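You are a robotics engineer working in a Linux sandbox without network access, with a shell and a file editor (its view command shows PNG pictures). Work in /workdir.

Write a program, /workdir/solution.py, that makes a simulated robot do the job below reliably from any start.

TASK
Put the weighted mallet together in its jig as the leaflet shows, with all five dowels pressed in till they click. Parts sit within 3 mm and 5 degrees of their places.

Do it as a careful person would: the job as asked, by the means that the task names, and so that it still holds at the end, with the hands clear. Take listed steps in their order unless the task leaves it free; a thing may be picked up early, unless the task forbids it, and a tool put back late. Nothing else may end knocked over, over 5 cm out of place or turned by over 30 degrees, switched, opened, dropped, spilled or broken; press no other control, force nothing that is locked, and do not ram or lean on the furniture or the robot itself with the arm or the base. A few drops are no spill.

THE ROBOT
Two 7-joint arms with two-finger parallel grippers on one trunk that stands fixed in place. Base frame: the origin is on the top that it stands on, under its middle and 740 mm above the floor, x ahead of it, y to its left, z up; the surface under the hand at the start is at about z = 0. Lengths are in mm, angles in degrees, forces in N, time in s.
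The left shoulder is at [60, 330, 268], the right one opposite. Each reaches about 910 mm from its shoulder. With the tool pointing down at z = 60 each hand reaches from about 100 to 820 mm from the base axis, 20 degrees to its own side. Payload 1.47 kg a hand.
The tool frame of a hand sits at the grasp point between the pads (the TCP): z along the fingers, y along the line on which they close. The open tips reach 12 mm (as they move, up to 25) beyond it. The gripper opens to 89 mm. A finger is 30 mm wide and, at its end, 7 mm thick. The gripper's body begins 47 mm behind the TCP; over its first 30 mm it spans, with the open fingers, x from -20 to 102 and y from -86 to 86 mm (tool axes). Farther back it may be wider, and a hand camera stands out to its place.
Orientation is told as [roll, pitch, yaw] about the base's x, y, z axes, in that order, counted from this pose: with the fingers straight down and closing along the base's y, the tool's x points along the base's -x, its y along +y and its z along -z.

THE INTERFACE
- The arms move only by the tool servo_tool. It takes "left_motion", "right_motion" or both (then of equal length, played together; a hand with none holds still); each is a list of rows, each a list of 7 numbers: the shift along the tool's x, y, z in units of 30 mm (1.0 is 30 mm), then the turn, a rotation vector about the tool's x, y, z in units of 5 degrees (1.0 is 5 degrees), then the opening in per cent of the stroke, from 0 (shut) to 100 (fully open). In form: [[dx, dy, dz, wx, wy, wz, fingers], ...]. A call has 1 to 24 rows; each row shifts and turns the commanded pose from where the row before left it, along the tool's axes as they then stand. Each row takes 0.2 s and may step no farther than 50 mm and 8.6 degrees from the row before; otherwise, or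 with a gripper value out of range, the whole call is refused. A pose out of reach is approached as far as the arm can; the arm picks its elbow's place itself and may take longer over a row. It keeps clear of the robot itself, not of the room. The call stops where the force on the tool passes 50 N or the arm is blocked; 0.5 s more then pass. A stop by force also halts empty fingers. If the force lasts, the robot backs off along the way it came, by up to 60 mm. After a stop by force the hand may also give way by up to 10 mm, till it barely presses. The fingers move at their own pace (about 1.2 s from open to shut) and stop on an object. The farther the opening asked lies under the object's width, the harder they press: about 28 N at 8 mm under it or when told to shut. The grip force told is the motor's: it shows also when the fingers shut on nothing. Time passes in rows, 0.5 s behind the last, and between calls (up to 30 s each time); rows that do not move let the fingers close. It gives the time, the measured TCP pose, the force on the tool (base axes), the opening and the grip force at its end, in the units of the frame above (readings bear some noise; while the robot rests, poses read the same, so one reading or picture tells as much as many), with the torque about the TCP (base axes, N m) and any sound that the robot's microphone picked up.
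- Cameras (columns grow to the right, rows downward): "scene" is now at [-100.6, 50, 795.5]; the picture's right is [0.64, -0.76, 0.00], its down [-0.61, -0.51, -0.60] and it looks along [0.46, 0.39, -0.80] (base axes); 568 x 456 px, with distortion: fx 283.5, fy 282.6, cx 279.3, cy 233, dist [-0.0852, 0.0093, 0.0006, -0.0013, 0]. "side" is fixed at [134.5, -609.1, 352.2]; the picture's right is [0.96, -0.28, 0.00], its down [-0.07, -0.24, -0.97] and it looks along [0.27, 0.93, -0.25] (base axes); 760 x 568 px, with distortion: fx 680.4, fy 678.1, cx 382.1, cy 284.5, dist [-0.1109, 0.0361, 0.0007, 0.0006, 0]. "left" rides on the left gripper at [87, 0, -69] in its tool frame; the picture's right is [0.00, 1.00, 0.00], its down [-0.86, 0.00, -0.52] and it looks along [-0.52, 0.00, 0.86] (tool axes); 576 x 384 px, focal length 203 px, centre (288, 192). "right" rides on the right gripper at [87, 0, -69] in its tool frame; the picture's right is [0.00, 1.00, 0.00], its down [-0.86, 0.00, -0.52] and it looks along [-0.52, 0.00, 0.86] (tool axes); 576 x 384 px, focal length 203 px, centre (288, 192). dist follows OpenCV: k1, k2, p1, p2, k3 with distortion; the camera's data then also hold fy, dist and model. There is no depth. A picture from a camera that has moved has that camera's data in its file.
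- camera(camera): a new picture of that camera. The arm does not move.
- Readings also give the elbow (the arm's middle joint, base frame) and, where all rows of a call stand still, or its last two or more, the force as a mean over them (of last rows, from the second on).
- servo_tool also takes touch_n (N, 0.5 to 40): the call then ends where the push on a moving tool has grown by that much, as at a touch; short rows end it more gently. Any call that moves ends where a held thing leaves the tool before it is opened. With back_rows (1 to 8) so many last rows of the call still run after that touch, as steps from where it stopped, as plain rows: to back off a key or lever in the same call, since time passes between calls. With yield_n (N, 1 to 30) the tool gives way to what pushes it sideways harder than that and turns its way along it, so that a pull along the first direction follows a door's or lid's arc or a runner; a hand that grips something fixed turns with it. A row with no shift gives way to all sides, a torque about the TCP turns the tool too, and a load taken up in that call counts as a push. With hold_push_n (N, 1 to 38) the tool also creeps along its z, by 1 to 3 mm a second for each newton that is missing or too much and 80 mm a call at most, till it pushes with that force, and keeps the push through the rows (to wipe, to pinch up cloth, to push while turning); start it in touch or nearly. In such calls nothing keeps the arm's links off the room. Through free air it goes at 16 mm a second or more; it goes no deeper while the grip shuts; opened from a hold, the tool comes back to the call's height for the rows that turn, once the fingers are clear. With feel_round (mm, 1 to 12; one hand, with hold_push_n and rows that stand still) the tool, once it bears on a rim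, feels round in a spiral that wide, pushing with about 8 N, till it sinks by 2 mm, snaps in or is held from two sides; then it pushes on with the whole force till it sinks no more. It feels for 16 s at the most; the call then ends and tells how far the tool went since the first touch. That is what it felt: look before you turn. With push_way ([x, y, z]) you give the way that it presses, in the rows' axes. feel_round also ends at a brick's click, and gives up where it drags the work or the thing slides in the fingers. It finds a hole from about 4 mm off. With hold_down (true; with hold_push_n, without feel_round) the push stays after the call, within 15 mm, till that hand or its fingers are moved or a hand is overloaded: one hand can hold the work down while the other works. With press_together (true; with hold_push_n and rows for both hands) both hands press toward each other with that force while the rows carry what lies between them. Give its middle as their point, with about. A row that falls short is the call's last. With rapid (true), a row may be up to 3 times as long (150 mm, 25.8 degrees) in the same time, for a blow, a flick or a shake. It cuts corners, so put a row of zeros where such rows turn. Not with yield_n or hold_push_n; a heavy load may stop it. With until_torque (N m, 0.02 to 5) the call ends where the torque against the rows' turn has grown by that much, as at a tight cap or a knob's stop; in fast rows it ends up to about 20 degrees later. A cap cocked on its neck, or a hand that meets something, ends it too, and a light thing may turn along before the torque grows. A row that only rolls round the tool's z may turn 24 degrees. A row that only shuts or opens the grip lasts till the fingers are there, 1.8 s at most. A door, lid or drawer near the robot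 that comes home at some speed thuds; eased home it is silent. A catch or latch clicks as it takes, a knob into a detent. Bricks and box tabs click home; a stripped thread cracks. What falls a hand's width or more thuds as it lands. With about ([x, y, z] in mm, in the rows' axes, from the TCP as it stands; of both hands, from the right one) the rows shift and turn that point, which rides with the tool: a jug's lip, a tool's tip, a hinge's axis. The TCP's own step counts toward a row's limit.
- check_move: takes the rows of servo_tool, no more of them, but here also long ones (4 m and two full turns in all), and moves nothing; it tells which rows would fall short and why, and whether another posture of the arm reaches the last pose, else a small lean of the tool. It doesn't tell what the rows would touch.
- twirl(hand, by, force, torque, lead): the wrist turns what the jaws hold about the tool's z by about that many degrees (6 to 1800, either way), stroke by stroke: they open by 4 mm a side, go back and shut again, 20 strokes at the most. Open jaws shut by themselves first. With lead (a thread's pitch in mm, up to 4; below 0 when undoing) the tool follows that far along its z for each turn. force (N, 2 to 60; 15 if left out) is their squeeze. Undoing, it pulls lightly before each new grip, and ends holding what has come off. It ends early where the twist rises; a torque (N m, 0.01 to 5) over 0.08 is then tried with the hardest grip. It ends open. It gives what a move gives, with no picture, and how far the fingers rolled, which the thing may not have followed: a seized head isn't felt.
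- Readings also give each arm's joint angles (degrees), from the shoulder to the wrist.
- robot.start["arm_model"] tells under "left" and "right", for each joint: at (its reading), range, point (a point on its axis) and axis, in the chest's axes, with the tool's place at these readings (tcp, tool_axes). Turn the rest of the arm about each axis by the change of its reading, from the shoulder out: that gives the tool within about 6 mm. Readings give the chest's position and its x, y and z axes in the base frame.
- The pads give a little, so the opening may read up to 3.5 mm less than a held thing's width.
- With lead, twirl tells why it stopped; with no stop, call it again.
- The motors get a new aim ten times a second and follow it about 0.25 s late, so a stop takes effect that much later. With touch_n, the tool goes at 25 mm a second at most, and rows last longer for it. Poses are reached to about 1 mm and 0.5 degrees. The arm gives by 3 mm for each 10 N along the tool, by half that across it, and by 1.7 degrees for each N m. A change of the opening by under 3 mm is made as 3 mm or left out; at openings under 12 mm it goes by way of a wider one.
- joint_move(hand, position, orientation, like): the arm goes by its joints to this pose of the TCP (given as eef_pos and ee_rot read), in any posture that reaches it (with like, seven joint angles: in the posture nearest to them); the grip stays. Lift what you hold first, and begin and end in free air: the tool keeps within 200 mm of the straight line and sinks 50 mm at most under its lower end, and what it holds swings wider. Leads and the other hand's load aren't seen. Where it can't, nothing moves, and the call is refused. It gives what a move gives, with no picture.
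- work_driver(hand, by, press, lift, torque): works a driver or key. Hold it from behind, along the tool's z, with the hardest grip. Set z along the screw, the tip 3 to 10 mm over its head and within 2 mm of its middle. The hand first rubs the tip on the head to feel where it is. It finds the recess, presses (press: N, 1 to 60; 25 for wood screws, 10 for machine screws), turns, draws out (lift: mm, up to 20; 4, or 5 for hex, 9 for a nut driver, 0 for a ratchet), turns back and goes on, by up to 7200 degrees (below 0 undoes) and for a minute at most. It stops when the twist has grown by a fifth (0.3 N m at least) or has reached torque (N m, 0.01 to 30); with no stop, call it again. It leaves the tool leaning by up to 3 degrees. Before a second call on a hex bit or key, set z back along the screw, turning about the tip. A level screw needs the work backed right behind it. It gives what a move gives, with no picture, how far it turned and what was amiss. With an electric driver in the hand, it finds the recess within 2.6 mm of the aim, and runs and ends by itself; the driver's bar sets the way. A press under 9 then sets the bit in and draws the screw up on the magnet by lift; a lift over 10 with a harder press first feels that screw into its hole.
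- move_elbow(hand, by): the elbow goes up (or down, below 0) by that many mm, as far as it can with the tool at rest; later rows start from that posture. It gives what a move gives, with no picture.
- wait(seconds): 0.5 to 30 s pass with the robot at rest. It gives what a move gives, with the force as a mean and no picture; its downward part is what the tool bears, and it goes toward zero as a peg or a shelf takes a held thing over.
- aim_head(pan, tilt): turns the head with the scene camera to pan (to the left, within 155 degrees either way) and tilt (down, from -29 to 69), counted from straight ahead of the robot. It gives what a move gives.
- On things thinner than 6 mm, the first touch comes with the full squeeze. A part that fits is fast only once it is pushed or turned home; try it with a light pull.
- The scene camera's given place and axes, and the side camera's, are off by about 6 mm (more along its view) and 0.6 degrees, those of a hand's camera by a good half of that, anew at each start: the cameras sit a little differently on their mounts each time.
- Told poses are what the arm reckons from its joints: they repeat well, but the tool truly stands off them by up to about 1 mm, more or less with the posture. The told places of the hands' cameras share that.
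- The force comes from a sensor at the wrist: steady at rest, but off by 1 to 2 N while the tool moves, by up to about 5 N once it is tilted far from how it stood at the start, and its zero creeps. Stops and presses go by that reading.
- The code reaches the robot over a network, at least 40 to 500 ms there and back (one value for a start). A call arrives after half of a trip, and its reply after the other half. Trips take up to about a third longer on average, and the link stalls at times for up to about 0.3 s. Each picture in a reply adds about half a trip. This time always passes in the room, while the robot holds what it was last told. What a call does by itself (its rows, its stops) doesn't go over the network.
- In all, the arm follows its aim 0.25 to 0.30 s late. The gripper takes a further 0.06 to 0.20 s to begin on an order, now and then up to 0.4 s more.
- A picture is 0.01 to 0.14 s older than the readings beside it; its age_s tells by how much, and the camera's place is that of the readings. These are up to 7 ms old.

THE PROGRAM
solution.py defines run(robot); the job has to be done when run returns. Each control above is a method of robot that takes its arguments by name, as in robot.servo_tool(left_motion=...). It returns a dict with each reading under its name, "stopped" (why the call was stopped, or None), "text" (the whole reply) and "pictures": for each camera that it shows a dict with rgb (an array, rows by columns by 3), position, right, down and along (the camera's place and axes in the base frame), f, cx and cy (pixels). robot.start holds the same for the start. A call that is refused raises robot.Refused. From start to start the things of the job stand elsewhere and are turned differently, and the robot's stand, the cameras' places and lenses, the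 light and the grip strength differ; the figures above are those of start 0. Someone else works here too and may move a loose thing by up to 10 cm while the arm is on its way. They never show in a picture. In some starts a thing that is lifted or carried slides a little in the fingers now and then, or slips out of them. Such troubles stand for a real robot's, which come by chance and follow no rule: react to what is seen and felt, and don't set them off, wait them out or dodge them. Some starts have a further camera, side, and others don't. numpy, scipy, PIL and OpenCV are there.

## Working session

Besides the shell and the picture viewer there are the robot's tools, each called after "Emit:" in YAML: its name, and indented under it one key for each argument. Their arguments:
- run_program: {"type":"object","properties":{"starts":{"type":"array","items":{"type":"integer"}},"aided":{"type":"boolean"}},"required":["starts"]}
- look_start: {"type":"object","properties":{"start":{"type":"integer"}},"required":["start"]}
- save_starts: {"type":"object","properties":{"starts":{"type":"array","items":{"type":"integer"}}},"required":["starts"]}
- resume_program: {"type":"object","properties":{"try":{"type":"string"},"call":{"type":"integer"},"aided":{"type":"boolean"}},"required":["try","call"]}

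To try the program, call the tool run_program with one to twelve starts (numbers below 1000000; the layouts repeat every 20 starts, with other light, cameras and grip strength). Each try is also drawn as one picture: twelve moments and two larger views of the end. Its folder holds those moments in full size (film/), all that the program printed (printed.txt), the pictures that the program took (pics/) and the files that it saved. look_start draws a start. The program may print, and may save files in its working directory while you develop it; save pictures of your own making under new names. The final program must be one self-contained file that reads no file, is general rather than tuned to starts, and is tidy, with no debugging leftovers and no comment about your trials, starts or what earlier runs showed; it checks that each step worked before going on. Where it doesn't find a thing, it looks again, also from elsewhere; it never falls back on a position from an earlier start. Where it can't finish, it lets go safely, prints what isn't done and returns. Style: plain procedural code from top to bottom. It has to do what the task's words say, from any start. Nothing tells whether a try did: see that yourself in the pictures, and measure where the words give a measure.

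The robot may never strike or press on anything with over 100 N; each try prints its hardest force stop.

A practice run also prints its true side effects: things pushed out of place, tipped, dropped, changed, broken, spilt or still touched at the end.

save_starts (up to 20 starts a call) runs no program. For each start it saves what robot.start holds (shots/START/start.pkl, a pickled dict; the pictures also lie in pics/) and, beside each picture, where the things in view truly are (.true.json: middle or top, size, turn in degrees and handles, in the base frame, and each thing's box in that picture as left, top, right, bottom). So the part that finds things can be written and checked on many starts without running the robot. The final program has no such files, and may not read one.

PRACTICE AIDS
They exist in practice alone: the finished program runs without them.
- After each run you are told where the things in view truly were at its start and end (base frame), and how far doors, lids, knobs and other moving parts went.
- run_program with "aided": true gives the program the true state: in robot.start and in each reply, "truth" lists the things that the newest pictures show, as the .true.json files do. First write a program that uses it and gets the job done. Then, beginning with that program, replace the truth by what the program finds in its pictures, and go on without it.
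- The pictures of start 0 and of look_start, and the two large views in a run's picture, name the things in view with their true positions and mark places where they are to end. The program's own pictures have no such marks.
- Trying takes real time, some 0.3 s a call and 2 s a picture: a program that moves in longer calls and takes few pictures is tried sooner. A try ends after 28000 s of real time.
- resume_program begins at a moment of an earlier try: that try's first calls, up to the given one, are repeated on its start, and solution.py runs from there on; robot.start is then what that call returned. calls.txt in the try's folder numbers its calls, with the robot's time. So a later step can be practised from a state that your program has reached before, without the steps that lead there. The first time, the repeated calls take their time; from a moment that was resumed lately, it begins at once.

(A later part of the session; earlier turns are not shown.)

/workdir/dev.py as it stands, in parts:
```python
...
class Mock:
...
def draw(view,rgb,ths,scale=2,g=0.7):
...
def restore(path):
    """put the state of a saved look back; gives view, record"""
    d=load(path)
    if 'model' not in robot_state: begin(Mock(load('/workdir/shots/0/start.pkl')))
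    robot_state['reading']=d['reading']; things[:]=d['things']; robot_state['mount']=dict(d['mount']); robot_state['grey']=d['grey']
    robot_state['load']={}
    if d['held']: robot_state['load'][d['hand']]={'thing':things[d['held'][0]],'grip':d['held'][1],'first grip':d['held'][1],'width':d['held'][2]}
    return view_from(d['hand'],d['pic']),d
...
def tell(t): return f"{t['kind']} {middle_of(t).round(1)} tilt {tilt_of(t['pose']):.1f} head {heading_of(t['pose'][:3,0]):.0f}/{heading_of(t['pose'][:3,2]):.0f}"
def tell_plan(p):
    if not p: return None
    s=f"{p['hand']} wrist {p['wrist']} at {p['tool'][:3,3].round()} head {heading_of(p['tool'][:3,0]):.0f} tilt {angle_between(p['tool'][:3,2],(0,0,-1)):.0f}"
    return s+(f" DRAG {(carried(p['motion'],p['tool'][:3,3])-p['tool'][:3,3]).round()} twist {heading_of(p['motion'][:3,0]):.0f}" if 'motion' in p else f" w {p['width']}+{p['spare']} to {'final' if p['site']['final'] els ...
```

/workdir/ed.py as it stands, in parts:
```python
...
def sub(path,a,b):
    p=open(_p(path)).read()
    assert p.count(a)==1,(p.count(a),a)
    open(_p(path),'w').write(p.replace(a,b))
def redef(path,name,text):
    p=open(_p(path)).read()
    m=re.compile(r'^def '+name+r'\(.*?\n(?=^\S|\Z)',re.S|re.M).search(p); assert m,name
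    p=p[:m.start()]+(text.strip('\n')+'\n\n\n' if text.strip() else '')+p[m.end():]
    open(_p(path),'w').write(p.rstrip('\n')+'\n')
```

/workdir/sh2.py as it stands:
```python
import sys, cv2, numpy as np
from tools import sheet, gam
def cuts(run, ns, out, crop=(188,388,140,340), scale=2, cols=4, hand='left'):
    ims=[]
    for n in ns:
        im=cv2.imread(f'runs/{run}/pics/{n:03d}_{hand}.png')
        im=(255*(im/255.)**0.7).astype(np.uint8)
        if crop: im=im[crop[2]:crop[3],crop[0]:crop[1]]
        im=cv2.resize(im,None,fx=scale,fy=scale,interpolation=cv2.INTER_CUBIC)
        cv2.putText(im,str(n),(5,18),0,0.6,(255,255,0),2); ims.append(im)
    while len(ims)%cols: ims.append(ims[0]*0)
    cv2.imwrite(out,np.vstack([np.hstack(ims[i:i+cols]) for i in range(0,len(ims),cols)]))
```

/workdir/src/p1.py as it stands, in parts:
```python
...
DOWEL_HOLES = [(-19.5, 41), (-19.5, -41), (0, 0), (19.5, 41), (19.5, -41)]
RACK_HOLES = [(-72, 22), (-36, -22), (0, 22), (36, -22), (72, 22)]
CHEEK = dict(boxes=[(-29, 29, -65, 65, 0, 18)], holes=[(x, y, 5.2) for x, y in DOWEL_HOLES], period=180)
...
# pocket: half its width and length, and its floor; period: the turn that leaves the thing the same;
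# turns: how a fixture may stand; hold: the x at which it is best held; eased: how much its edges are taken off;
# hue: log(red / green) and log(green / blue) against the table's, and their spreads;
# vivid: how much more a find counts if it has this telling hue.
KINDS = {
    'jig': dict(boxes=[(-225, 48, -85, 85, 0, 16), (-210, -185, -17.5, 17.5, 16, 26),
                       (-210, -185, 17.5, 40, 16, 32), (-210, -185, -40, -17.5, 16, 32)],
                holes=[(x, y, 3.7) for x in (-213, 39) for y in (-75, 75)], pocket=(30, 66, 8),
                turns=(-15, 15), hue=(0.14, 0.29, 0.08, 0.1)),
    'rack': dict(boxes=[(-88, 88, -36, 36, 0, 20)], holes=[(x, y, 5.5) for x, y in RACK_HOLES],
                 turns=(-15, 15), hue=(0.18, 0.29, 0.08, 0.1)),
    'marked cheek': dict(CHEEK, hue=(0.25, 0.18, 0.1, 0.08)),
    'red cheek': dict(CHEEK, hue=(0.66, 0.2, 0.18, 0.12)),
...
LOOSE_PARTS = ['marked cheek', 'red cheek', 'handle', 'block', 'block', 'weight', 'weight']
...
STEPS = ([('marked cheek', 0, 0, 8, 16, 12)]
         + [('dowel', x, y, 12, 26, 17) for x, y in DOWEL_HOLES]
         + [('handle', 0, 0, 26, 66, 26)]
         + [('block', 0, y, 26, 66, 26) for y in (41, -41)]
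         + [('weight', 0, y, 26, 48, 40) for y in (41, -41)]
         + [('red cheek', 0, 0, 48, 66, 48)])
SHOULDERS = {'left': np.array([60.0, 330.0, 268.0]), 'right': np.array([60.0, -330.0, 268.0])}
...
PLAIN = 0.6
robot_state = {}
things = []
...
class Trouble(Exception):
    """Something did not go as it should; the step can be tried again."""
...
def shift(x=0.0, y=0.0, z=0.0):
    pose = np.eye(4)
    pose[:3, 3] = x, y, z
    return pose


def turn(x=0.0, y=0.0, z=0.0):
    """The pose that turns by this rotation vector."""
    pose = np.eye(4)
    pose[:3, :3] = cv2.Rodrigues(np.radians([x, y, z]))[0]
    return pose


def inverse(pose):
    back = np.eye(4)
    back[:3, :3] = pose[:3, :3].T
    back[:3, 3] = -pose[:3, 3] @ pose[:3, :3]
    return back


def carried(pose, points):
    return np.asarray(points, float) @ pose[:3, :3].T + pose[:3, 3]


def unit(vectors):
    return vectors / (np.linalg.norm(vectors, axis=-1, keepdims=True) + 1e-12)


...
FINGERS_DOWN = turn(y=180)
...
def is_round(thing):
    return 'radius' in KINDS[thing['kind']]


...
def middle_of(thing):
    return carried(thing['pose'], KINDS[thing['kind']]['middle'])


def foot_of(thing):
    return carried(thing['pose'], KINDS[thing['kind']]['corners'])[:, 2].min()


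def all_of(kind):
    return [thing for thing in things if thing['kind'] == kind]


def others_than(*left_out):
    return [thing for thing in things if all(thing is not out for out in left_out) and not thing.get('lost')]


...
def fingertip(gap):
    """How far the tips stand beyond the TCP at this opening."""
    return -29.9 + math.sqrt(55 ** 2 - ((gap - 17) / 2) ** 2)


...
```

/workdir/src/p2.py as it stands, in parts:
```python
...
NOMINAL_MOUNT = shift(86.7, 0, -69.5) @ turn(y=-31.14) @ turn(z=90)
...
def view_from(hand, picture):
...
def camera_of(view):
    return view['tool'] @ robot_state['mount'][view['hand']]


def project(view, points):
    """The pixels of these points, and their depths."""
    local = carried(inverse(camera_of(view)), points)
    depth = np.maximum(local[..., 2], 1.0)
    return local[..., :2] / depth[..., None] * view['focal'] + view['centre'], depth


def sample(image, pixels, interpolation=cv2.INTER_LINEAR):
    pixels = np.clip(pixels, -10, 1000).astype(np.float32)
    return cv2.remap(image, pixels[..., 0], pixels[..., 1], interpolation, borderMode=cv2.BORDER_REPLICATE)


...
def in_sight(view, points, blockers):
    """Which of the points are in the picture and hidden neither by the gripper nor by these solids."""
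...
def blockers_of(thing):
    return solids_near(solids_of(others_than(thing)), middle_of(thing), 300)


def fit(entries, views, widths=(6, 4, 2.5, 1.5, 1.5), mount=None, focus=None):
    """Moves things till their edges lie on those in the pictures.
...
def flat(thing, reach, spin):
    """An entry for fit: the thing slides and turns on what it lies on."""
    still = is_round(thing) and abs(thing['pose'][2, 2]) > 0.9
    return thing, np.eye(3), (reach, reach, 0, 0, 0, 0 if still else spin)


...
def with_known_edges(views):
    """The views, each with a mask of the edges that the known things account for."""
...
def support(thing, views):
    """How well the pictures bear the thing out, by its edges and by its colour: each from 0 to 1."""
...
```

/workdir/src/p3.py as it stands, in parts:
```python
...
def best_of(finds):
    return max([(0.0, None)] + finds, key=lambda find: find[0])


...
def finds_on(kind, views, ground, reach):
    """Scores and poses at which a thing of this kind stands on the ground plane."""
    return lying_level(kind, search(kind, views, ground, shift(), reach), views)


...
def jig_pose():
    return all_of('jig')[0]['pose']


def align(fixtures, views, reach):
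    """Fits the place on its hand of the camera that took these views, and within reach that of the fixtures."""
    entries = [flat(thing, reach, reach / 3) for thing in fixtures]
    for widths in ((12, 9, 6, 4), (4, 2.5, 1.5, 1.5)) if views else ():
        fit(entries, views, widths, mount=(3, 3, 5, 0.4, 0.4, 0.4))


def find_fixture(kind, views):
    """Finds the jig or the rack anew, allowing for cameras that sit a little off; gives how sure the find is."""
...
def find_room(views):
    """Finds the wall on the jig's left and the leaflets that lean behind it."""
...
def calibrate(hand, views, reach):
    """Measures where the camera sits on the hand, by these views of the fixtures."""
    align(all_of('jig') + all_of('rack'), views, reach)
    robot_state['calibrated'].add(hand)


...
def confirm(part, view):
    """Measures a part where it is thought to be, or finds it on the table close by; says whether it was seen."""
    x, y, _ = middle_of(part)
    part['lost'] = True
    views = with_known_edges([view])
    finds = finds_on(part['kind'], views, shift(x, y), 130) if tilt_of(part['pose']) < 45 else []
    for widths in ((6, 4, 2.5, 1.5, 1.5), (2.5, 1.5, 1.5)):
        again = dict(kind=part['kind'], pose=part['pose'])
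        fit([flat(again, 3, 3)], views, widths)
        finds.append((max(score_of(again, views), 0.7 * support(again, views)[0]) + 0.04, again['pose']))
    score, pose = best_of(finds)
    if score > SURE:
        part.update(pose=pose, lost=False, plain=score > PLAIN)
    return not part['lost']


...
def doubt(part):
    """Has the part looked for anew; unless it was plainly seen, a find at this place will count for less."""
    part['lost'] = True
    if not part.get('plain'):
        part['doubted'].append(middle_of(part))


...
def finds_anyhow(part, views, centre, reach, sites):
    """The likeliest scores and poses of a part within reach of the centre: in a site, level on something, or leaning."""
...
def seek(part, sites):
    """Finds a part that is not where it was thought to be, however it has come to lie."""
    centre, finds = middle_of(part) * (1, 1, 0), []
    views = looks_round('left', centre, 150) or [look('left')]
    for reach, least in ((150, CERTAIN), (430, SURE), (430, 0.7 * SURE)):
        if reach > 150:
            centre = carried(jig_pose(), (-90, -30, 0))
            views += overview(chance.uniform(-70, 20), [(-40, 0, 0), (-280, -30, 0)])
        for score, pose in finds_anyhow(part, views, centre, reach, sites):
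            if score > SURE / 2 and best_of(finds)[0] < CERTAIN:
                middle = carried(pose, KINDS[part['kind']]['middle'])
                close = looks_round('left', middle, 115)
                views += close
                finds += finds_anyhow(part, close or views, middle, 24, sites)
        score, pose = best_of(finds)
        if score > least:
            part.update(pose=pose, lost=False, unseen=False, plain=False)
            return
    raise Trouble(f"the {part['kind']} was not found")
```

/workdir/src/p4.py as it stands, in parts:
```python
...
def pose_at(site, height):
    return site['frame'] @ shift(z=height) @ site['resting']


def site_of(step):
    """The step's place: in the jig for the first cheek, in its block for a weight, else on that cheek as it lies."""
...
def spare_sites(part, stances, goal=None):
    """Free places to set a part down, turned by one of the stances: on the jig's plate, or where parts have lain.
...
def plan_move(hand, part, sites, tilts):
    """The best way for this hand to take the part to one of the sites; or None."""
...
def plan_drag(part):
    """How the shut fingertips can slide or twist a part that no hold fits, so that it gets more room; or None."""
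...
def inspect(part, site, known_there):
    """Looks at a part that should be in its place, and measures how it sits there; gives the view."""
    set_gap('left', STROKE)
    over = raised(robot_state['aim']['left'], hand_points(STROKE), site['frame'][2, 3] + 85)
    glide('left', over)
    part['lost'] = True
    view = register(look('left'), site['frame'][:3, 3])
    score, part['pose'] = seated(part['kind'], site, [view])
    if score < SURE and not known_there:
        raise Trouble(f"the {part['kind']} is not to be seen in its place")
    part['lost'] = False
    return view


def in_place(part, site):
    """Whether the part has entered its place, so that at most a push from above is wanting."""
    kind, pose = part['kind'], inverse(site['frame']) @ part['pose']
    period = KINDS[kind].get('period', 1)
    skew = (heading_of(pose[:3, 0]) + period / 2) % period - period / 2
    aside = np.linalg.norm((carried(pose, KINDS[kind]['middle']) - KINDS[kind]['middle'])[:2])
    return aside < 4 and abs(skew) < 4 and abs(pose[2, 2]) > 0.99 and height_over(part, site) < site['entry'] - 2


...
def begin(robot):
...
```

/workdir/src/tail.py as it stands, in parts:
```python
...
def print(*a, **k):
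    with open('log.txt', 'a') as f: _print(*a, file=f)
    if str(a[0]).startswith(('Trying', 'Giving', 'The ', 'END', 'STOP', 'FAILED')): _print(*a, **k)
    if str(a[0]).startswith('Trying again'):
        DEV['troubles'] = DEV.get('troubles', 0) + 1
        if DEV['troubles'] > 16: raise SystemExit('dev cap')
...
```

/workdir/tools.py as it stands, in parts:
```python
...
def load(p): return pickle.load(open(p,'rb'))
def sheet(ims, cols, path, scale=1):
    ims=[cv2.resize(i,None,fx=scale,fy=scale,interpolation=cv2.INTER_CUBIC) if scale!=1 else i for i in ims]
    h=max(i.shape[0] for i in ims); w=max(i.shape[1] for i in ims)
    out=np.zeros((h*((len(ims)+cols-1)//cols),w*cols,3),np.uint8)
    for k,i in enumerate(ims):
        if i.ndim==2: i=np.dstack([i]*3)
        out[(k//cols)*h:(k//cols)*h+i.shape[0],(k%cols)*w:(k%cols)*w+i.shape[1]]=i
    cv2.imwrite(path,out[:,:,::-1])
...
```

View /workdir/v/b.png

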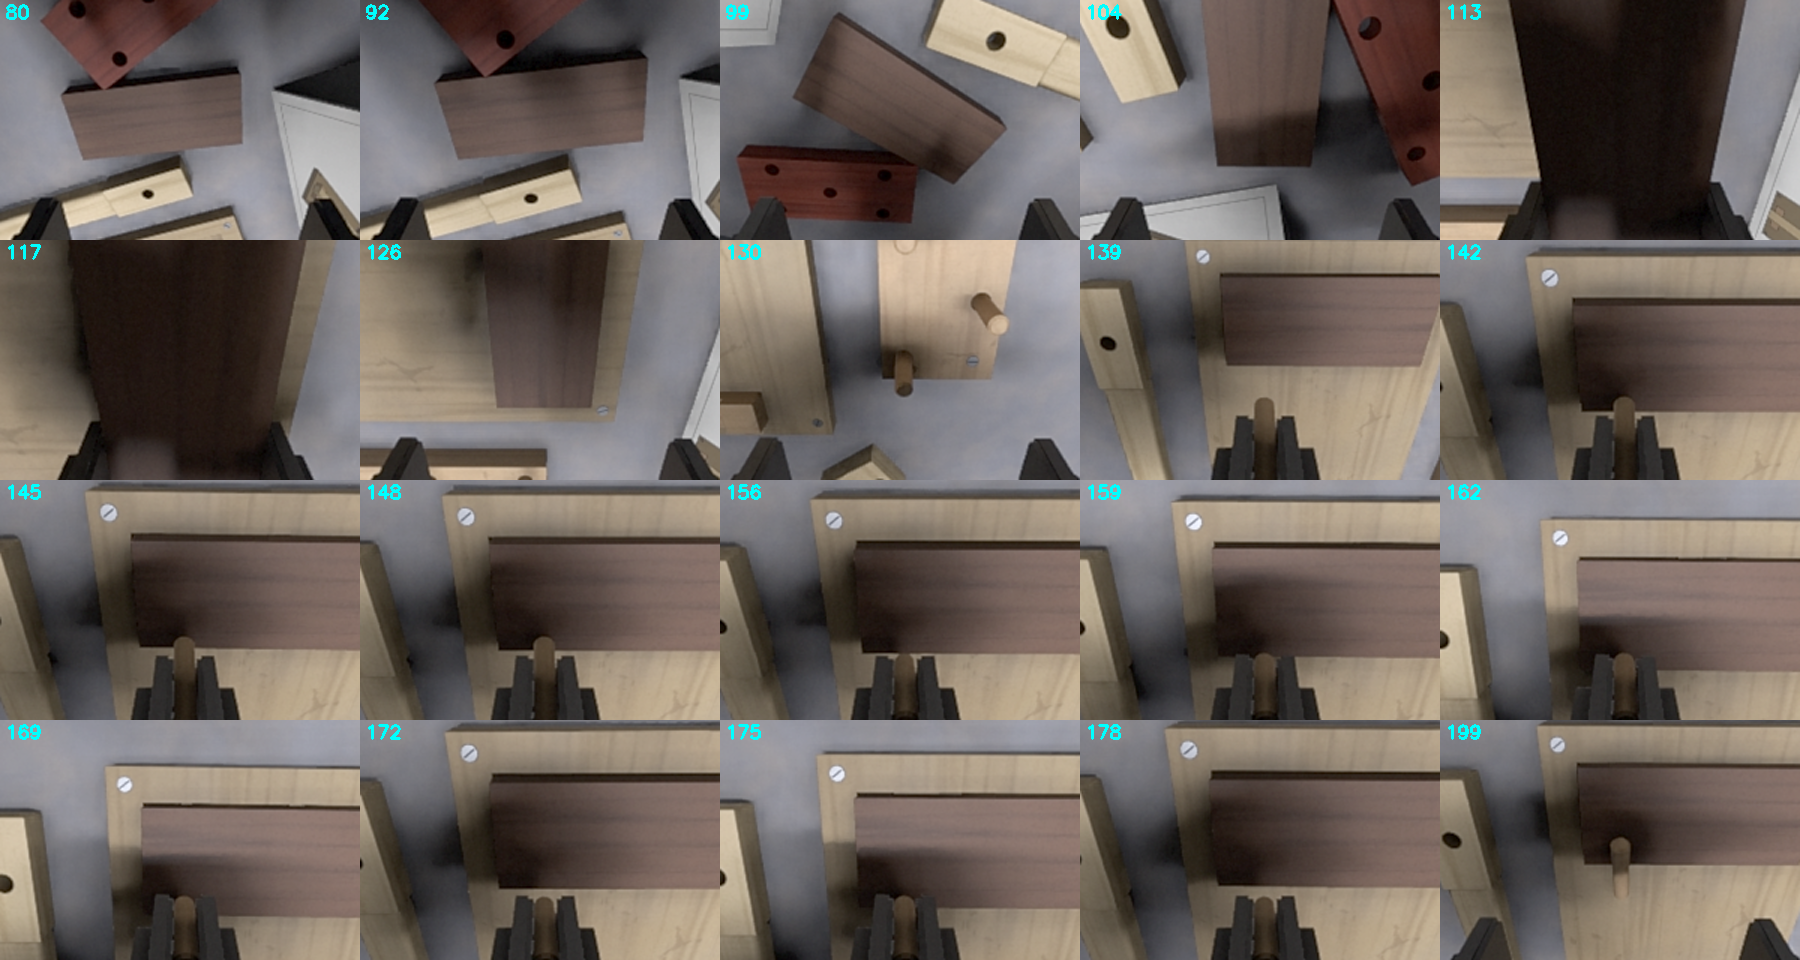

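```bash
cd /workdir && cat runs/043_start3013/pics/080_left.json; echo; cat tools.py | head -40; cat ed.py; sed -n 1,80p mc.py; grep -n "" runs/043_start3012/calls.txt | sed -n 330,470p | cut -d: -f2 | tr '\n' ';'; ls runs/043_start3012/pics/*.png | sed 's/.*\///; s/.png//' | sort -n | tr '\n' ' '
```

```text
{"position": [487.0, 395.4, 219.2], "right": [0.9395, -0.3424, 0.002], "down": [-0.2937, -0.803, 0.5186], "along": [-0.176, -0.4878, -0.855], "f": 202.6, "cx": 288.0, "cy": 192.0, "age_s": 0.033}
import pickle, numpy as np, cv2
def load(p): return pickle.load(open(p,'rb'))
def sheet(ims, cols, path, scale=1):
    ims=[cv2.resize(i,None,fx=scale,fy=scale,interpolation=cv2.INTER_CUBIC) if scale!=1 else i for i in ims]
    h=max(i.shape[0] for i in ims); w=max(i.shape[1] for i in ims)
    out=np.zeros((h*((len(ims)+cols-1)//cols),w*cols,3),np.uint8)
    for k,i in enumerate(ims):
        if i.ndim==2: i=np.dstack([i]*3)
        out[(k//cols)*h:(k//cols)*h+i.shape[0],(k%cols)*w:(k%cols)*w+i.shape[1]]=i
    cv2.imwrite(path,out[:,:,::-1])
def project(pic,P):
    d=P-np.array(pic['position']);z=d@np.array(pic['along'])
    z=np.where(z>1,z,np.nan)
    x=d@np.array(pic['right'])/z;y=d@np.array(pic['down'])/z
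    if 'dist' in pic:
        k1,k2,p1,p2,k3=pic['dist'];r2=x*x+y*y;k=1+k1*r2+k2*r2*r2+k3*r2**3
        x,y=x*k+2*p1*x*y+p2*(r2+2*x*x),y*k+p1*(r2+2*y*y)+2*p2*x*y
    return np.stack([pic['f']*x+pic['cx'],pic.get('fy',pic['f'])*y+pic['cy']],-1)
def ortho(pic,x0,x1,y0,y1,z,res):
    xs=np.arange(x1,x0,-res);ys=np.arange(y1,y0,-res)
    X,Y=np.meshgrid(xs,ys,indexing='ij')
    uv=np.nan_to_num(project(pic,np.dstack([X,Y,np.full_like(X,z,dtype=float)])),nan=-10).astype(np.float32)
    return cv2.remap(pic['rgb'],uv[...,0],uv[...,1],cv2.INTER_CUBIC)
def gam(im,g=0.6): return (255*(im/255.)**g).astype(np.uint8)
def gridded(pic,x0,x1,y0,y1,z,res,step=20,g=0.7):
    im=gam(ortho(pic,x0,x1,y0,y1,z,res),g).copy()
    for x in range(int(np.ceil(x0/step))*step,int(x1),step):
        r=int(round((x1-x)/res));cv2.line(im,(0,r),(14,r),(0,0,255),1);cv2.putText(im,str(x),(16,r+4),0,0.4,(0,0,255))
    for y in range(int(np.ceil(y0/step))*step,int(y1),step):
        c=int(round((y1-y)/res));cv2.line(im,(c,0),(c,14),(0,0,255),1);cv2.putText(im,str(y),(c-12,26),0,0.4,(0,0,255))
    return im
import re
def _p(path): return '/workdir/src/'+(path if path.endswith('.py') else path+'.py')
def sub(path,a,b):
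    p=open(_p(path)).read()
    assert p.count(a)==1,(p.count(a),a)
    open(_p(path),'w').write(p.replace(a,b))
def redef(path,name,text):
    p=open(_p(path)).read()
    m=re.compile(r'^def '+name+r'\(.*?\n(?=^\S|\Z)',re.S|re.M).search(p); assert m,name
    p=p[:m.start()]+(text.strip('\n')+'\n\n\n' if text.strip() else '')+p[m.end():]
    open(_p(path),'w').write(p.rstrip('\n')+'\n')
exec(open('dev.py').read())
import glob, copy
runs={}
for r in sorted(glob.glob('runs/03[24]_start*')): runs[int(r.split('start')[1])%20]=r[5:]
half,N,seed=int(sys.argv[1]),int(sys.argv[2]),int(sys.argv[3])
rng=np.random.default_rng(seed+half)
def setup(run,part_index):
    first_views(run)
    part=things[part_index]
    step=[s for s in STEPS if s[0]==part['kind']][0]
    for s in STEPS[:STEPS.index(step)]:
        t=[t for t in all_of(s[0]) if not t.get('fixed')][0]
        t.update(pose=pose_at(site_of(s),0),fixed=True)
    part.update(failed=[],refused=[],doubted=[],lost=False)
    return part,site_of(step)
def attempt(part,site):
    story=[]
    for k in range(4):
        try: p=next_move(part,site)
        except Trouble: return False,story
        story.append(tell_plan(p))
        if 'motion' not in p: return True,story
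        part['pose']=p['motion']@part['pose']
    return False,story
if __name__=='__main__':
  for lay in sorted(runs)[half::2]:
    first_views(runs[lay])
    idx=[i for i,t in enumerate(things) if t['kind'] in LOOSE_PARTS]
    for i in idx:
        part,site=setup(runs[lay],i); p0=part['pose'].copy()
        sol=solids_of(others_than(part)); big=solids_of(all_of('wall')+all_of('column')+all_of('leaflet')+all_of('trunk'))
        n=0;tot=0
        for _ in range(N):
            a=rng.uniform(0,360); L=rng.uniform(50,100)
            part.update(pose=shift(*L*turn(z=a)[:3,0])@p0,failed=[],refused=[],doubted=[],lost=False)
            skin=carried(part['pose'],KINDS[part['kind']]['skin'])
            d=solid_distances(skin,sol).min(); D=solid_distances(skin,big).min()
            if d<5: continue
            tot+=1
            if D>70 and d>15: continue
            n+=1; pose=part['pose'].copy(); t0=time.time()
            ok,story=attempt(part,site)
            print('OK  ' if ok else 'FAIL',lay,i,part['kind'],pose[:2,3].round(1).tolist(),round(heading_of(pose[:3,0]),1),f'd {d:.0f} D {D:.0f} t {time.time()-t0:.0f}',story if (len(story)>1 or not ok) else '',flush=True)
        print('TOT',lay,i,tot,flush=True)
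330 564.0 s servo_tool;331 565.2 s servo_tool;332 568.5 s servo_tool;333 570.1 s servo_tool;334 571.6 s servo_tool;335 575.2 s joint_move;336 576.5 s wait;337 576.8 s camera;338 579.4 s servo_tool;339 580.8 s servo_tool;340 584.0 s servo_tool;341 585.7 s servo_tool;342 587.1 s servo_tool;343 588.7 s joint_move;344 590.0 s wait;345 590.3 s camera;346 593.1 s joint_move;347 594.4 s wait;348 594.7 s camera;349 597.5 s joint_move;350 598.8 s wait;351 599.1 s camera;352 614.6 s joint_move;353 617.0 s joint_move;354 618.3 s wait;355 618.6 s camera;356 621.4 s joint_move;357 622.7 s wait;358 623.0 s camera;359 625.8 s joint_move;360 627.1 s wait;361 627.4 s camera;362 644.8 s joint_move;363 646.0 s wait;364 646.4 s camera;365 650.3 s servo_tool;366 651.5 s servo_tool;367 654.8 s servo_tool;368 656.4 s servo_tool;369 657.9 s servo_tool;370 663.3 s joint_move;371 664.6 s wait;372 664.9 s camera;373 669.0 s servo_tool;374 670.2 s servo_tool;375 673.5 s servo_tool;376 675.6 s servo_tool;377 677.5 s servo_tool;378 680.1 s joint_move;379 681.4 s wait;380 681.7 s camera;381 684.8 s servo_tool;382 686.1 s wait;383 686.4 s camera;384 688.5 s servo_tool;385 689.8 s wait;386 690.1 s camera;387 692.2 s servo_tool;388 697.9 s servo_tool;389 699.3 s servo_tool;390 700.3 s servo_tool;391 701.7 s servo_tool;392 703.6 s servo_tool;393 704.6 s servo_tool;394 706.0 s servo_tool;395 707.3 s servo_tool;396 708.6 s wait;397 708.9 s camera;398 713.7 s joint_move;399 715.9 s joint_move;400 717.1 s wait;401 717.5 s camera;402 719.9 s servo_tool;403 721.2 s servo_tool;404 724.4 s servo_tool;405 726.1 s servo_tool;406 727.9 s servo_tool;407 731.9 s joint_move;408 733.8 s joint_move;409 735.1 s wait;410 735.4 s camera;411 737.4 s servo_tool;412 738.7 s wait;413 739.0 s camera;414 740.9 s servo_tool;415 744.6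 s servo_tool;416 748.9 s servo_tool;417 750.0 s servo_tool;418 751.2 s servo_tool;419 753.2 s servo_tool;420 754.3 s servo_tool;421 755.8 s servo_tool;422 757.0 s servo_tool;423 758.3 s wait;424 758.6 s camera;425 762.2 s joint_move;426 763.6 s wait;427 763.9 s camera;428 767.6 s servo_tool;429 768.8 s servo_tool;430 772.0 s servo_tool;431 773.7 s servo_tool;432 775.5 s servo_tool;433 777.9 s joint_move;434 779.2 s wait;435 779.5 s camera;436 782.4 s servo_tool;437 783.7 s wait;438 784.0 s camera;439 785.8 s servo_tool;440 787.1 s wait;441 787.4 s camera;442 789.2 s servo_tool;443 790.6 s wait;444 790.9 s camera;445 792.8 s servo_tool;446 795.2 s servo_tool;447 796.7 s servo_tool;448 798.5 s servo_tool;449 799.5 s servo_tool;450 801.6 s servo_tool;451 802.6 s servo_tool;452 803.9 s wait;453 804.2 s camera;454 807.9 s joint_move;455 810.1 s servo_tool;456 811.2 s servo_tool;457 815.8 s servo_tool;458 816.9 s servo_tool;459 817.9 s servo_tool;460 818.9 s servo_tool;461 820.0 s servo_tool;462 821.0 s servo_tool;463 822.4 s servo_tool;464 823.6 s servo_tool;465 825.9 s servo_tool;466 826.9 s servo_tool;467 828.2 s wait;468 828.5 s camera;469 832.5 s joint_move;470 833.9 s wait;000_left 000_right 000_scene 000_side 009_left 013_left 017_left 022_left 026_left 030_left 035_left 040_left 045_left 057_left 061_left 064_left 075_left 079_left 088_left 092_left 095_left 125_left 129_left 138_left 141_left 145_left 177_left 180_left 189_left 192_left 195_left 228_left 231_left 240_left 243_left 246_left 249_left 280_left 283_left 292_left 295_left 325_left 329_left 338_left 341_left 352_left 357_left 367_left 370_left 379_left 387_left 391_left 394_left 398_left 401_left 405_left 408_left 417_left 425_left 428_left 431_left 443_left 447_left 456_left 460_left 471_left 474_left 483_left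 486_left 489_left 492_left 501_left 517_left 520_left 528_left 531_left 541_left 555_left 558_left 567_left 570_left 573_left 576_left 585_left 
```

```bash
cd /workdir && python -c "
from sh2 import *
cuts('043_start3012',[329,352,357,367,370,379,387,391,394,398,401,405,408,417,425,428],'v/b.png',crop=(108,468,30,300),scale=1.2,cols=4)
"
```

```text
(no output)
```

View /workdir/v/b.png

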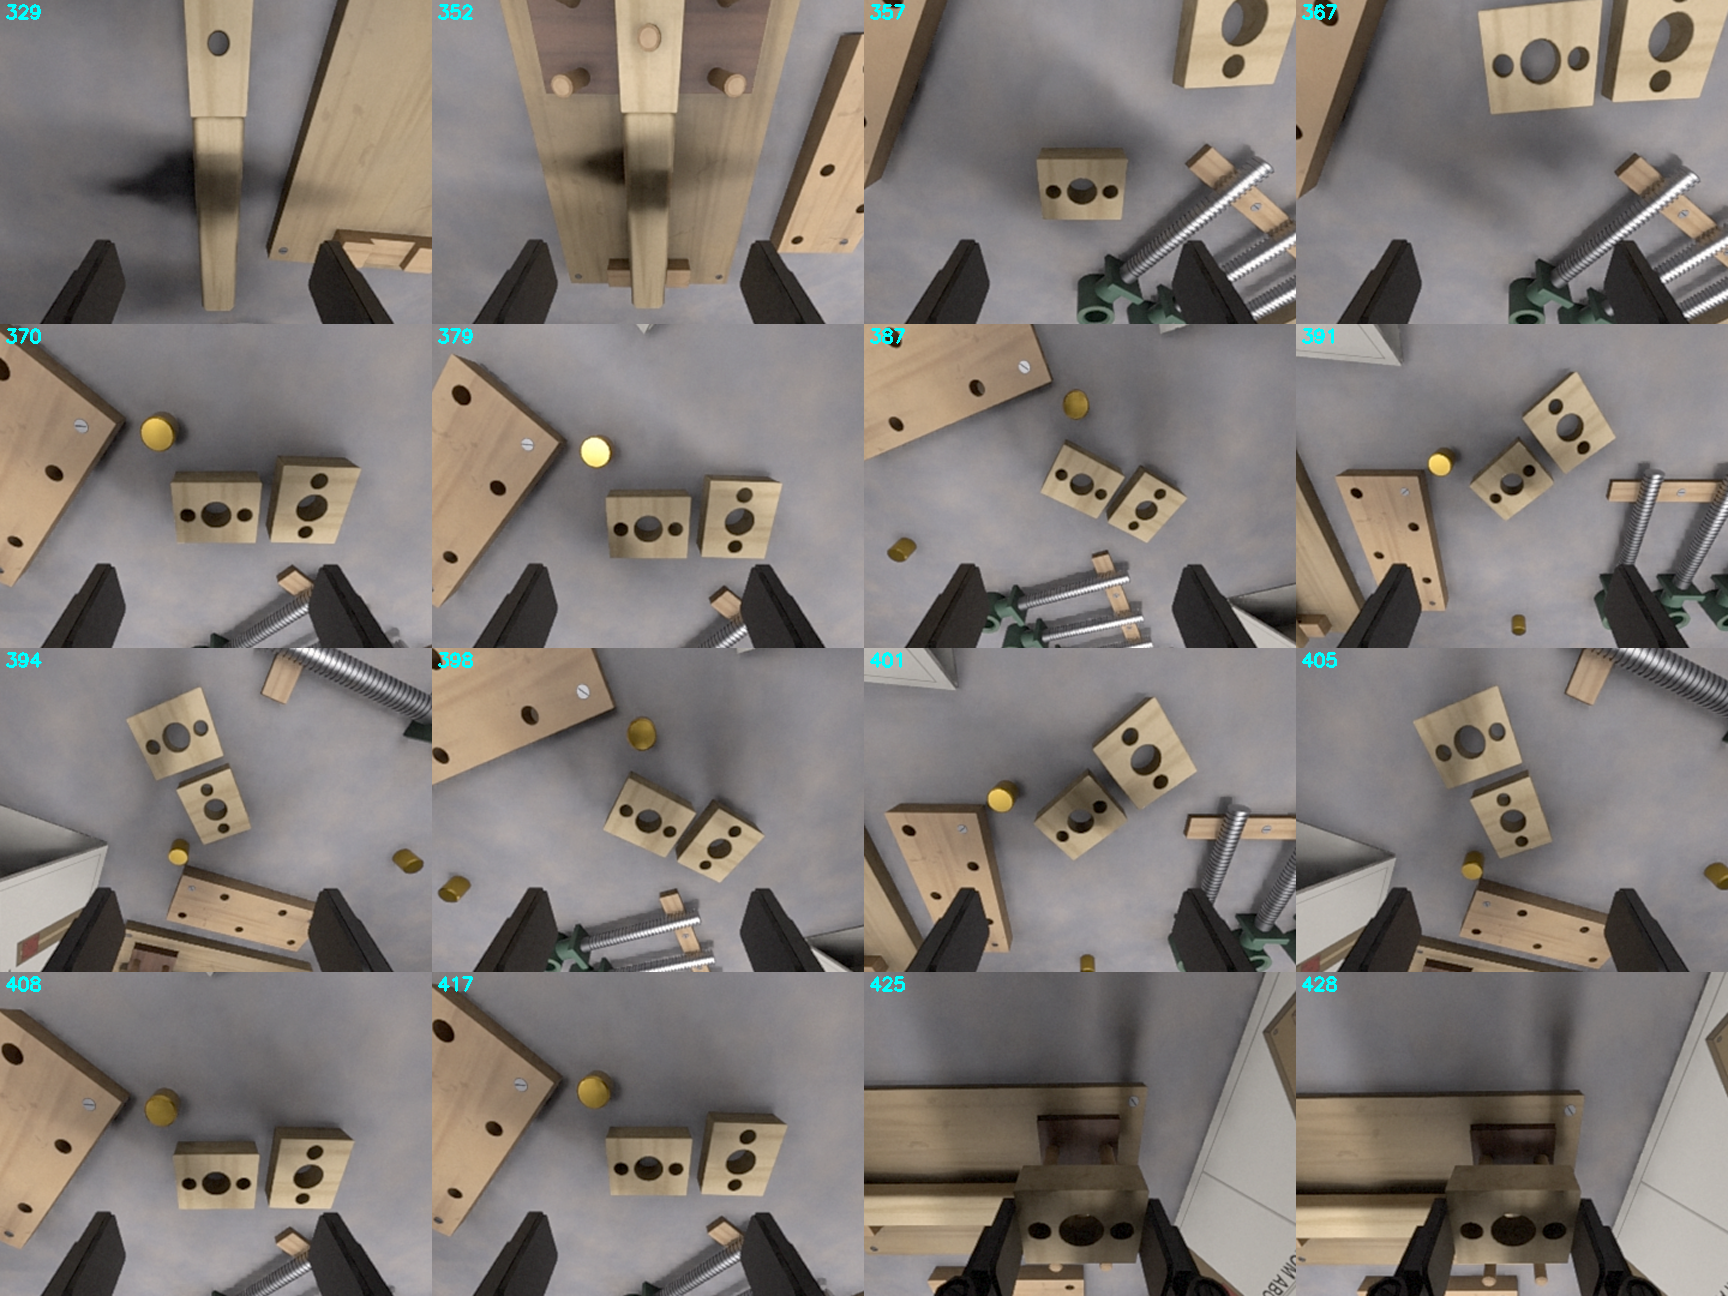

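```bash
cd /workdir && cat > rebuild.py <<'E'
"""views of a clean run, from its pictures"""
exec(open('dev.py').read())
from PIL import Image
def view_of(run,n,gap=88.7,hand='left'):
    j=json.load(open(f'runs/{run}/pics/{n:03d}_{hand}.json')); rgb=np.array(Image.open(f'runs/{run}/pics/{n:03d}_{hand}.png').convert('RGB'))
    cam=np.eye(4); u,_,vt=np.linalg.svd(np.c_[j['right'],j['down'],j['along']]); cam[:3,:3]=u@vt; cam[:3,3]=j['position']
    tool=cam@inverse(NOMINAL_MOUNT)
    robot_state['reading']=dict(robot_state['reading'])
    robot_state['reading'].update({f'{hand}_eef_pos':tool[:3,3],f'{hand}_ee_rot':Rotation.from_matrix((tool@FINGERS_DOWN)[:3,:3]).as_euler('xyz',degrees=True),f'{hand}_finger_gap':gap})
    v=view_from(hand,dict(j,rgb=rgb)); v['rgb']=rgb; v['n']=n
    return v
def rebuild(run,fix,over):
    begin(Mock(load('/workdir/shots/0/start.pkl')))
    far=[view_of(run,0),view_of(run,0,hand='right')]
    views=[view_of(run,n) for n in fix]
    print(find_fixture('jig',views)); align(all_of('jig'),views,5); print(find_fixture('rack',views)); calibrate('left',views,5)
    things.extend(dict(kind='dowel', pose=all_of('rack')[0]['pose'] @ shift(x, y, 4)) for x, y in RACK_HOLES)
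    views+=[view_of(run,n) for n in over]
    find_room(views+far[1:2])
    middle = jig_pose() @ shift(-90, -30)
    for kind in LOOSE_PARTS:
        score, pose = best_of(finds_on(kind, with_known_edges(views), middle, 430))
        things.append(dict(kind=kind, pose=pose, lost=False, unseen=False,failed=[],refused=[],doubted=[])); robot_state['spots'].append(middle_of(things[-1]) * (1, 1, 0))
        print(round(score,2),tell(things[-1]))
    robot_state['first views'] = with_known_edges(views)
E
cat > holes.py <<'E'
exec(open('rebuild.py').read())
import glob
def contrast(part,view):
    holes=np.array([(x,y,18) for x,y in DOWEL_HOLES],float); pose=part['pose']
    ring=np.array([turn(z=a)[:3,0] for a in range(0,360,45)])
    pts=carried(pose,holes[:,None]+np.vstack([1.5*ring,8*ring]))
    px,_=project(view,pts)
    b=sample(view['hues'],px)[...,2]
    c=carried(pose,holes); facing=unit(camera_of(view)[:3,3]-c)@pose[:3,2]
    seen=in_sight(view,c,blockers_of(part))
    return np.c_[np.median(b[:,8:],1),np.median(b[:,8:],1)-b[:,:8].mean(1),facing,np.linalg.norm(camera_of(view)[:3,3]-c,axis=1)][seen]
if __name__=='__main__':
  rows=[]
  for r in sorted(glob.glob('runs/03[249]_start*')+glob.glob('runs/041_start*')):
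    fs=sorted(glob.glob(r+'/v*.pkl'))
    for f,g in zip(fs,fs[1:]):
        d=load(f)
        if d['tag'][0] not in('line_up_over','inspect'): continue
        mc=[t for t in d['things'] if t['kind']=='marked cheek'][0]
        if mc.get('fixed'): break
        v,d=restore(f); part=all_of('marked cheek')[0]
        part['lost']=False
        fit([flat(part,3,3)],[v])
        s=support(part,[v])[0]
        if s<0.4: print('skip',f,round(s,2)); continue
        c=contrast(part,v); rows.append(c)
        print(f[5:],d['tag'][0][:4],round(s,2),c[:,0].round(1),c[:,1].round(2))
  np.save('holes.npy',np.vstack(rows))
E
python holes.py > holes.txt; wc -l holes.txt; python -c "
import numpy as np
r=np.load('holes.npy'); print(len(r))
for lo,hi in ((0,2.6),(2.6,2.9),(2.9,3.2),(3.2,3.6),(3.6,4),(4,4.4),(4.4,6)):
    m=(r[:,0]>=lo)&(r[:,0]<hi)
    if m.any(): print(lo,hi,m.sum(),np.percentile(r[m,1],[0,2,10,50,100]).round(2))
"; grep skip holes.txt
```

```text
114 holes.txt
500
0 2.6 39 [0.26 0.33 0.44 0.57 0.74]
2.6 2.9 23 [0.62 0.65 0.72 0.8  0.98]
2.9 3.2 32 [0.79 0.83 1.   1.09 1.31]
3.2 3.6 110 [0.63 0.72 0.93 1.3  1.73]
3.6 4 168 [0.44 0.62 0.91 1.67 2.08]
4 4.4 117 [0.18 0.38 0.75 1.88 2.28]
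4.4 6 11 [0.35 0.36 0.4  0.87 2.24]
skip runs/034_start1063/v010.pkl 0.11
skip runs/039_start2105/v009.pkl 0.07
skip runs/039_start2105/v025.pkl 0.28
skip runs/039_start2105/v033.pkl 0.32
skip runs/039_start2105/v041.pkl 0.29
skip runs/039_start2105/v055.pkl 0.29
skip runs/039_start2105/v069.pkl 0.29
skip runs/039_start2105/v083.pkl 0.3
skip runs/039_start2105/v097.pkl 0.28
skip runs/039_start2105/v114.pkl 0.29
skip runs/039_start2105/v128.pkl 0.31
skip runs/039_start2105/v136.pkl 0.29
skip runs/039_start2105/v150.pkl 0.31
skip runs/041_start2202/v010.pkl 0.11
```

```bash
cd /workdir && cat > h2.py <<'E'
__name__='x'
exec(open('holes.py').read())
run='043_start3013'
rebuild(run,[11,15,19],[24,28,34,38])
part=all_of('marked cheek')[0]; part['lost']=True
vs=[view_of(run,n) for n in (80,84,87,92,95,99)]
for s,p in finds_anyhow(part,vs,np.array([420,300,0.]),150,[]): print(round(s,2),tell(dict(kind='marked cheek',pose=p)))
part['pose']=finds_anyhow(part,vs,np.array([420,300,0.]),150,[])[0][1]; part['lost']=False
for v in vs+[view_of(run,104)]:
    c=contrast(part,v); print(v['n'],c[:,0].round(1),c[:,1].round(2),c[:,2].round(2),c[:,3].round())
sheet([draw(v,v['rgb'],others_than(),1) for v in vs],3,'v/b.png')
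part['pose']=jig_pose()@shift(z=8)
for v in [view_of(run,n) for n in (126,139,199,202,205)]:
    c=contrast(part,v); print(v['n'],c[:,0].round(1),c[:,1].round(2),c[:,2].round(2),c[:,3].round())
E
python h2.py
```

```text
0.8039872629111198
0.7679588567008195
0.79 marked cheek [246.4 364.1   9. ] tilt 0.0 head 8/0
0.79 red cheek [461.8 384.7   9. ] tilt 0.0 head 107/0
0.72 handle [305.9 241.2  11. ] tilt 0.0 head 0/0
0.85 block [ 414.8 -209.6   11. ] tilt 0.0 head 26/0
0.83 block [130.3  -3.8  11. ] tilt 0.0 head 126/0
1.08 weight [ 511.2 -185.9   10.5] tilt 0.0 head -0/0
1.0 weight [ 164.5 -255.4   10.5] tilt 0.0 head -0/0
0.5 marked cheek [431.7 303.2   9. ] tilt 0.0 head 77/0
0.11 marked cheek [450.5 270.4  29. ] tilt 90.0 head 79/79
80 [4.3 4.3 4.3 4.1 4. ] [ 0.01  0.    0.   -0.02  0.02] [0.82 0.85 0.88 0.88 0.92] [249. 238. 231. 232. 221.]
84 [4.3 4.3 4.2 4.  3.4] [ 0.01 -0.    0.01 -0.02  0.15] [0.78 0.92 0.87 0.8  0.94] [259. 222. 234. 253. 215.]
87 [4.2 4.3 4.1 3.9 4. ] [0.02 0.   0.02 0.03 0.  ] [0.86 0.97 0.91 0.83 0.93] [236. 209. 223. 245. 220.]
92 [4.2 4.2 4.  4.  3.9] [ 0.01  0.01  0.02 -0.04 -0.04] [0.83 0.84 0.89 0.9  0.92] [214. 210. 198. 197. 193.]
95 [4.2 4.  3.8 3.9 3.5] [ 0.03  0.01 -0.04 -0.02  0.04] [0.8  0.95 0.89 0.81 0.97] [222. 187. 198. 218. 183.]
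99 [4.1 4.2 3.9 2.8 3.8] [-0.   -0.02  0.03  0.12 -0.02] [0.86 0.96 0.9  0.81 0.89] [207. 186. 199. 220. 201.]
104 [4.4 3.5 4.1 4.  2.8] [0.02 0.01 0.   0.02 0.  ] [0.99 0.86 0.96 0.99 0.86] [152. 175. 157. 152. 175.]
126 [3.6 4.1 3.3 3.7 3.8] [ 0.08  0.   -0.09 -0.02 -0.02] [0.99 0.86 0.95 0.99 0.85] [150. 174. 156. 151. 175.]
139 [3.7 4.5 4.2 3.7 4.5] [ 0.04 -0.    0.04  0.   -0.  ] [0.89 0.83 0.91 0.96 0.88] [200. 216. 196. 186. 203.]
199 [3.1 4.4 3.9 3.6 4.5] [-0.61 -0.01  0.08 -0.02  0.01] [0.87 0.79 0.89 0.95 0.85] [179. 198. 175. 163. 183.]
202 [3.5 4.4 4.2 4.  4.4] [ 0.09 -0.01  0.06 -0.02  0.  ] [0.91 0.76 0.84 0.92 0.76] [215. 259. 233. 214. 257.]
205 [3.7 4.4 4.  3.7 4.5] [ 0.1  -0.02  0.08 -0.04  0.  ] [0.91 0.85 0.92 0.97 0.89] [215. 231. 212. 202. 219.]
```

```bash
cd /workdir && python - <<'E'
from ed import *
sub('p1',"""# turns: how a fixture may stand; hold: the x at which it is best held; eased: how much its edges are taken off;
""","""# turns: how a fixture may stand; hold: the x at which it is best held; eased: how much its edges are taken off;
# blind: its holes do not go through, so that it has a right way up;
""")
sub('p1',"'marked cheek': dict(CHEEK, hue","'marked cheek': dict(CHEEK, blind=True, hue")
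sub('p1',"""def foot_of(thing):""","""def turned_over(kind, pose):
    middle = KINDS[kind]['middle']
    return pose @ shift(*middle) @ turn(x=180) @ shift(*-middle)


def uprightness(kind, pose):
    \"\"\"1 for a thing that stands as it should, 0 for one on its side, and -1 for one with the wrong face up.\"\"\"
    return pose[2, 2] if KINDS[kind].get('blind') else abs(pose[2, 2])


def foot_of(thing):""")
E
grep -n "def confirm\|def seek\|def inspect\|def grip_of\|def next_move\|def let_go\|def in_place\|def support" src/p*.py
```

```text
src/p2.py:409:def support(thing, views):
src/p3.py:197:def confirm(part, view):
src/p3.py:293:def seek(part, sites):
src/p4.py:89:def grip_of(part, tool):
src/p4.py:234:def next_move(part, site):
src/p4.py:395:def let_go(hand):
src/p4.py:447:def inspect(part, site, known_there):
src/p4.py:461:def in_place(part, site):
```

```bash
cd /workdir && python - <<'E'
from ed import *
sub('p3',"""def confirm(part, view):""",'''def holes_shown(part, pose, views):
    """How many more of its holes the pictures show than fail to show, if the part has this pose."""
    spec, count = KINDS[part['kind']], 0
    holes = np.array([(x, y, spec['boxes'][0][5]) for x, y, _ in spec['holes']], float)
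    ring, centres = np.array([turn(z=a)[:3, 0] for a in range(0, 360, 45)]), carried(pose, holes)
    for view in views:
        inner, outer = (np.median(sample(view['hues'], project(view, carried(pose, holes[:, None] + radius * ring))[0])[..., 2], 1)
                        for radius in (1.5, 8))
        facing = unit(camera_of(view)[:3, 3] - centres) @ pose[:3, 2] > 0.4
        count += np.sign(outer - inner - 0.2)[facing & (outer > 2.5) & in_sight(view, centres, blockers_of(part))].sum()
    return count


def check_face(part, views):
    """Corrects the pose of a part with blind holes, if the pictures show that they are in its other face."""
    if KINDS[part['kind']].get('blind'):
        part['pose'] = max(part['pose'], turned_over(part['kind'], part['pose']), key=lambda pose: holes_shown(part, pose, views))


def confirm(part, view):''')
sub('p3',"""        part.update(pose=pose, lost=False, plain=score > PLAIN)
""","""        part.update(pose=pose, lost=False, plain=score > PLAIN)
        check_face(part, [view])
""")
sub('p3',"""            part.update(pose=pose, lost=False, unseen=False, plain=False)
""","""            part.update(pose=pose, lost=False, unseen=False, plain=False)
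            check_face(part, views)
""")
redef('p4','grip_of','''
def grip_of(part, tool):
    """The part's pose in this tool frame; if either way up will do, it is counted with its top toward the hand."""
    grip = inverse(tool) @ part['pose']
    return turned_over(part['kind'], grip) if grip[2, 2] > 0.01 and not KINDS[part['kind']].get('blind') else grip
''')
redef('p4','next_move','''
def next_move(part, site):
    """Straight to its place if that can be done; else to where the part can be taken better.

    A part with the wrong face up is turned over in two moves, between which it stands on its end.
    """
    up = uprightness(part['kind'], part['pose'])
    across = np.array((1, 0, 0) if abs(part['pose'][2, 1]) > 0.7 and not is_round(part) else (0, 1, 0))
    hands = [hand for hand in SHOULDERS if part['refused'].count(hand) < 3]
    plan = plan_move('left', part, [site], (0, 10, -10)) if up > 0.8 and 'left' in hands else None
    stopovers = [] if plan else spare_sites(part, [shift()], site) if up > -0.5 else spare_sites(part, [turn(x=90), turn(x=-90)])
    tilts = (0, 12, -12, 25, -25, 40, -40) if up > 0.8 else (45, -45, 35, -35, 55, -55)
    for hand in hands:
        plan = plan or plan_move(hand, part, stopovers, tilts)
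        if not plan and abs(up) <= 0.8:
            leans = (90, -90) if is_round(part) else (38, -38)
            plan = plan_move(hand, part, spare_sites(part, [turn(*across * lean) for lean in leans]), (0, 15, -15, 30, -30))
    plan = plan or plan_drag(part)
    if not plan:
        part.update(failed=[], refused=[])
        doubt(part)
        raise Trouble(f"there is no way to take hold of the {part['kind']}")
    return plan
''')
sub('p4',"""    part['lost'] = False
    return view
""","""    part['lost'] = False
    check_face(part, [view])
    if uprightness(part['kind'], part['pose']) < 0:
        raise Trouble(f"the {part['kind']} has the wrong face up")
    return view
""")
sub('p4',"abs(skew) < 4 and abs(pose[2, 2]) > 0.99 and","abs(skew) < 4 and uprightness(kind, pose) > 0.99 and")
E
cat > h3.py <<'E'
__name__='x'
exec(open('rebuild.py').read())
run='043_start3013'
rebuild(run,[11,15,19],[24,28,34,38])
part=all_of('marked cheek')[0]; part['lost']=True
vs=[view_of(run,n) for n in (80,84,87,92,95,99)]
part['pose']=finds_anyhow(part,vs,np.array([420,300,0.]),150,[])[0][1]; part['lost']=False
check_face(part,vs); print(tell(part))
site=site_of(STEPS[0])
for k in range(4):
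    t0=time.time(); p=next_move(part,site); print(tell_plan(p),round(time.time()-t0), 'grip',carried(inverse(part['pose']),carried(p['tool'],(0,0,fingertip(p['width'])))).round())
    if 'motion' in p: part['pose']=p['motion']@part['pose']; continue
    t=pose_at(p['site'],0)@inverse(grip_of(part,p['tool'])); print('   set tool',t[:3,3].round(),'z',t[:3,2].round(2),'x',t[:3,0].round(2))
    part['pose']=pose_at(p['site'],0); print('  ',tell(part))
    if p['site']['final']: break
E
python h3.py
```

```text
0.8039872629111198
0.7679588567008195
0.79 marked cheek [246.4 364.1   9. ] tilt 0.0 head 8/0
0.79 red cheek [461.8 384.7   9. ] tilt 0.0 head 107/0
0.72 handle [305.9 241.2  11. ] tilt 0.0 head 0/0
0.85 block [ 414.8 -209.6   11. ] tilt 0.0 head 26/0
0.83 block [130.3  -3.8  11. ] tilt 0.0 head 126/0
1.08 weight [ 511.2 -185.9   10.5] tilt 0.0 head -0/0
1.0 weight [ 164.5 -255.4   10.5] tilt 0.0 head -0/0
marked cheek [431.7 303.2   9. ] tilt 180.0 head 77/-13
left wrist 0 at [469. 295.  29.] head -13 tilt 45 w 58.0+11 to [304. 100.  16.] release 6 stance 90 0 grip [ 0. 54.  4.]
   set tool [323. 100.  42.] z [-0.71  0.   -0.71] x [ 0.71 -0.   -0.71]
   marked cheek [303.6  99.9  81. ] tilt 90.0 head 90/180
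left wrist 1 at [295. 100. 144.] head 180 tilt 35 w 58.0+12 to [246. 364.   0.] release 13 stance 0 15 grip [ -0. -46.   6.]
   set tool [291. 320.  18.] z [-0.58  0.58 -0.57] x [-0.41  0.41  0.82]
   marked cheek [246.4 364.1   9. ] tilt 0.0 head 45/0
left wrist 0 at [277. 334.  27.] head -45 tilt 0 w 58.0+12 to final release 4 stance 0 2 grip [  0. -43.   6.]
   set tool [414. 143.  35.] z [ 0.  0. -1.] x [0. 1. 0.]
   marked cheek [413.6  99.6  17. ] tilt 0.0 head 180/0
```

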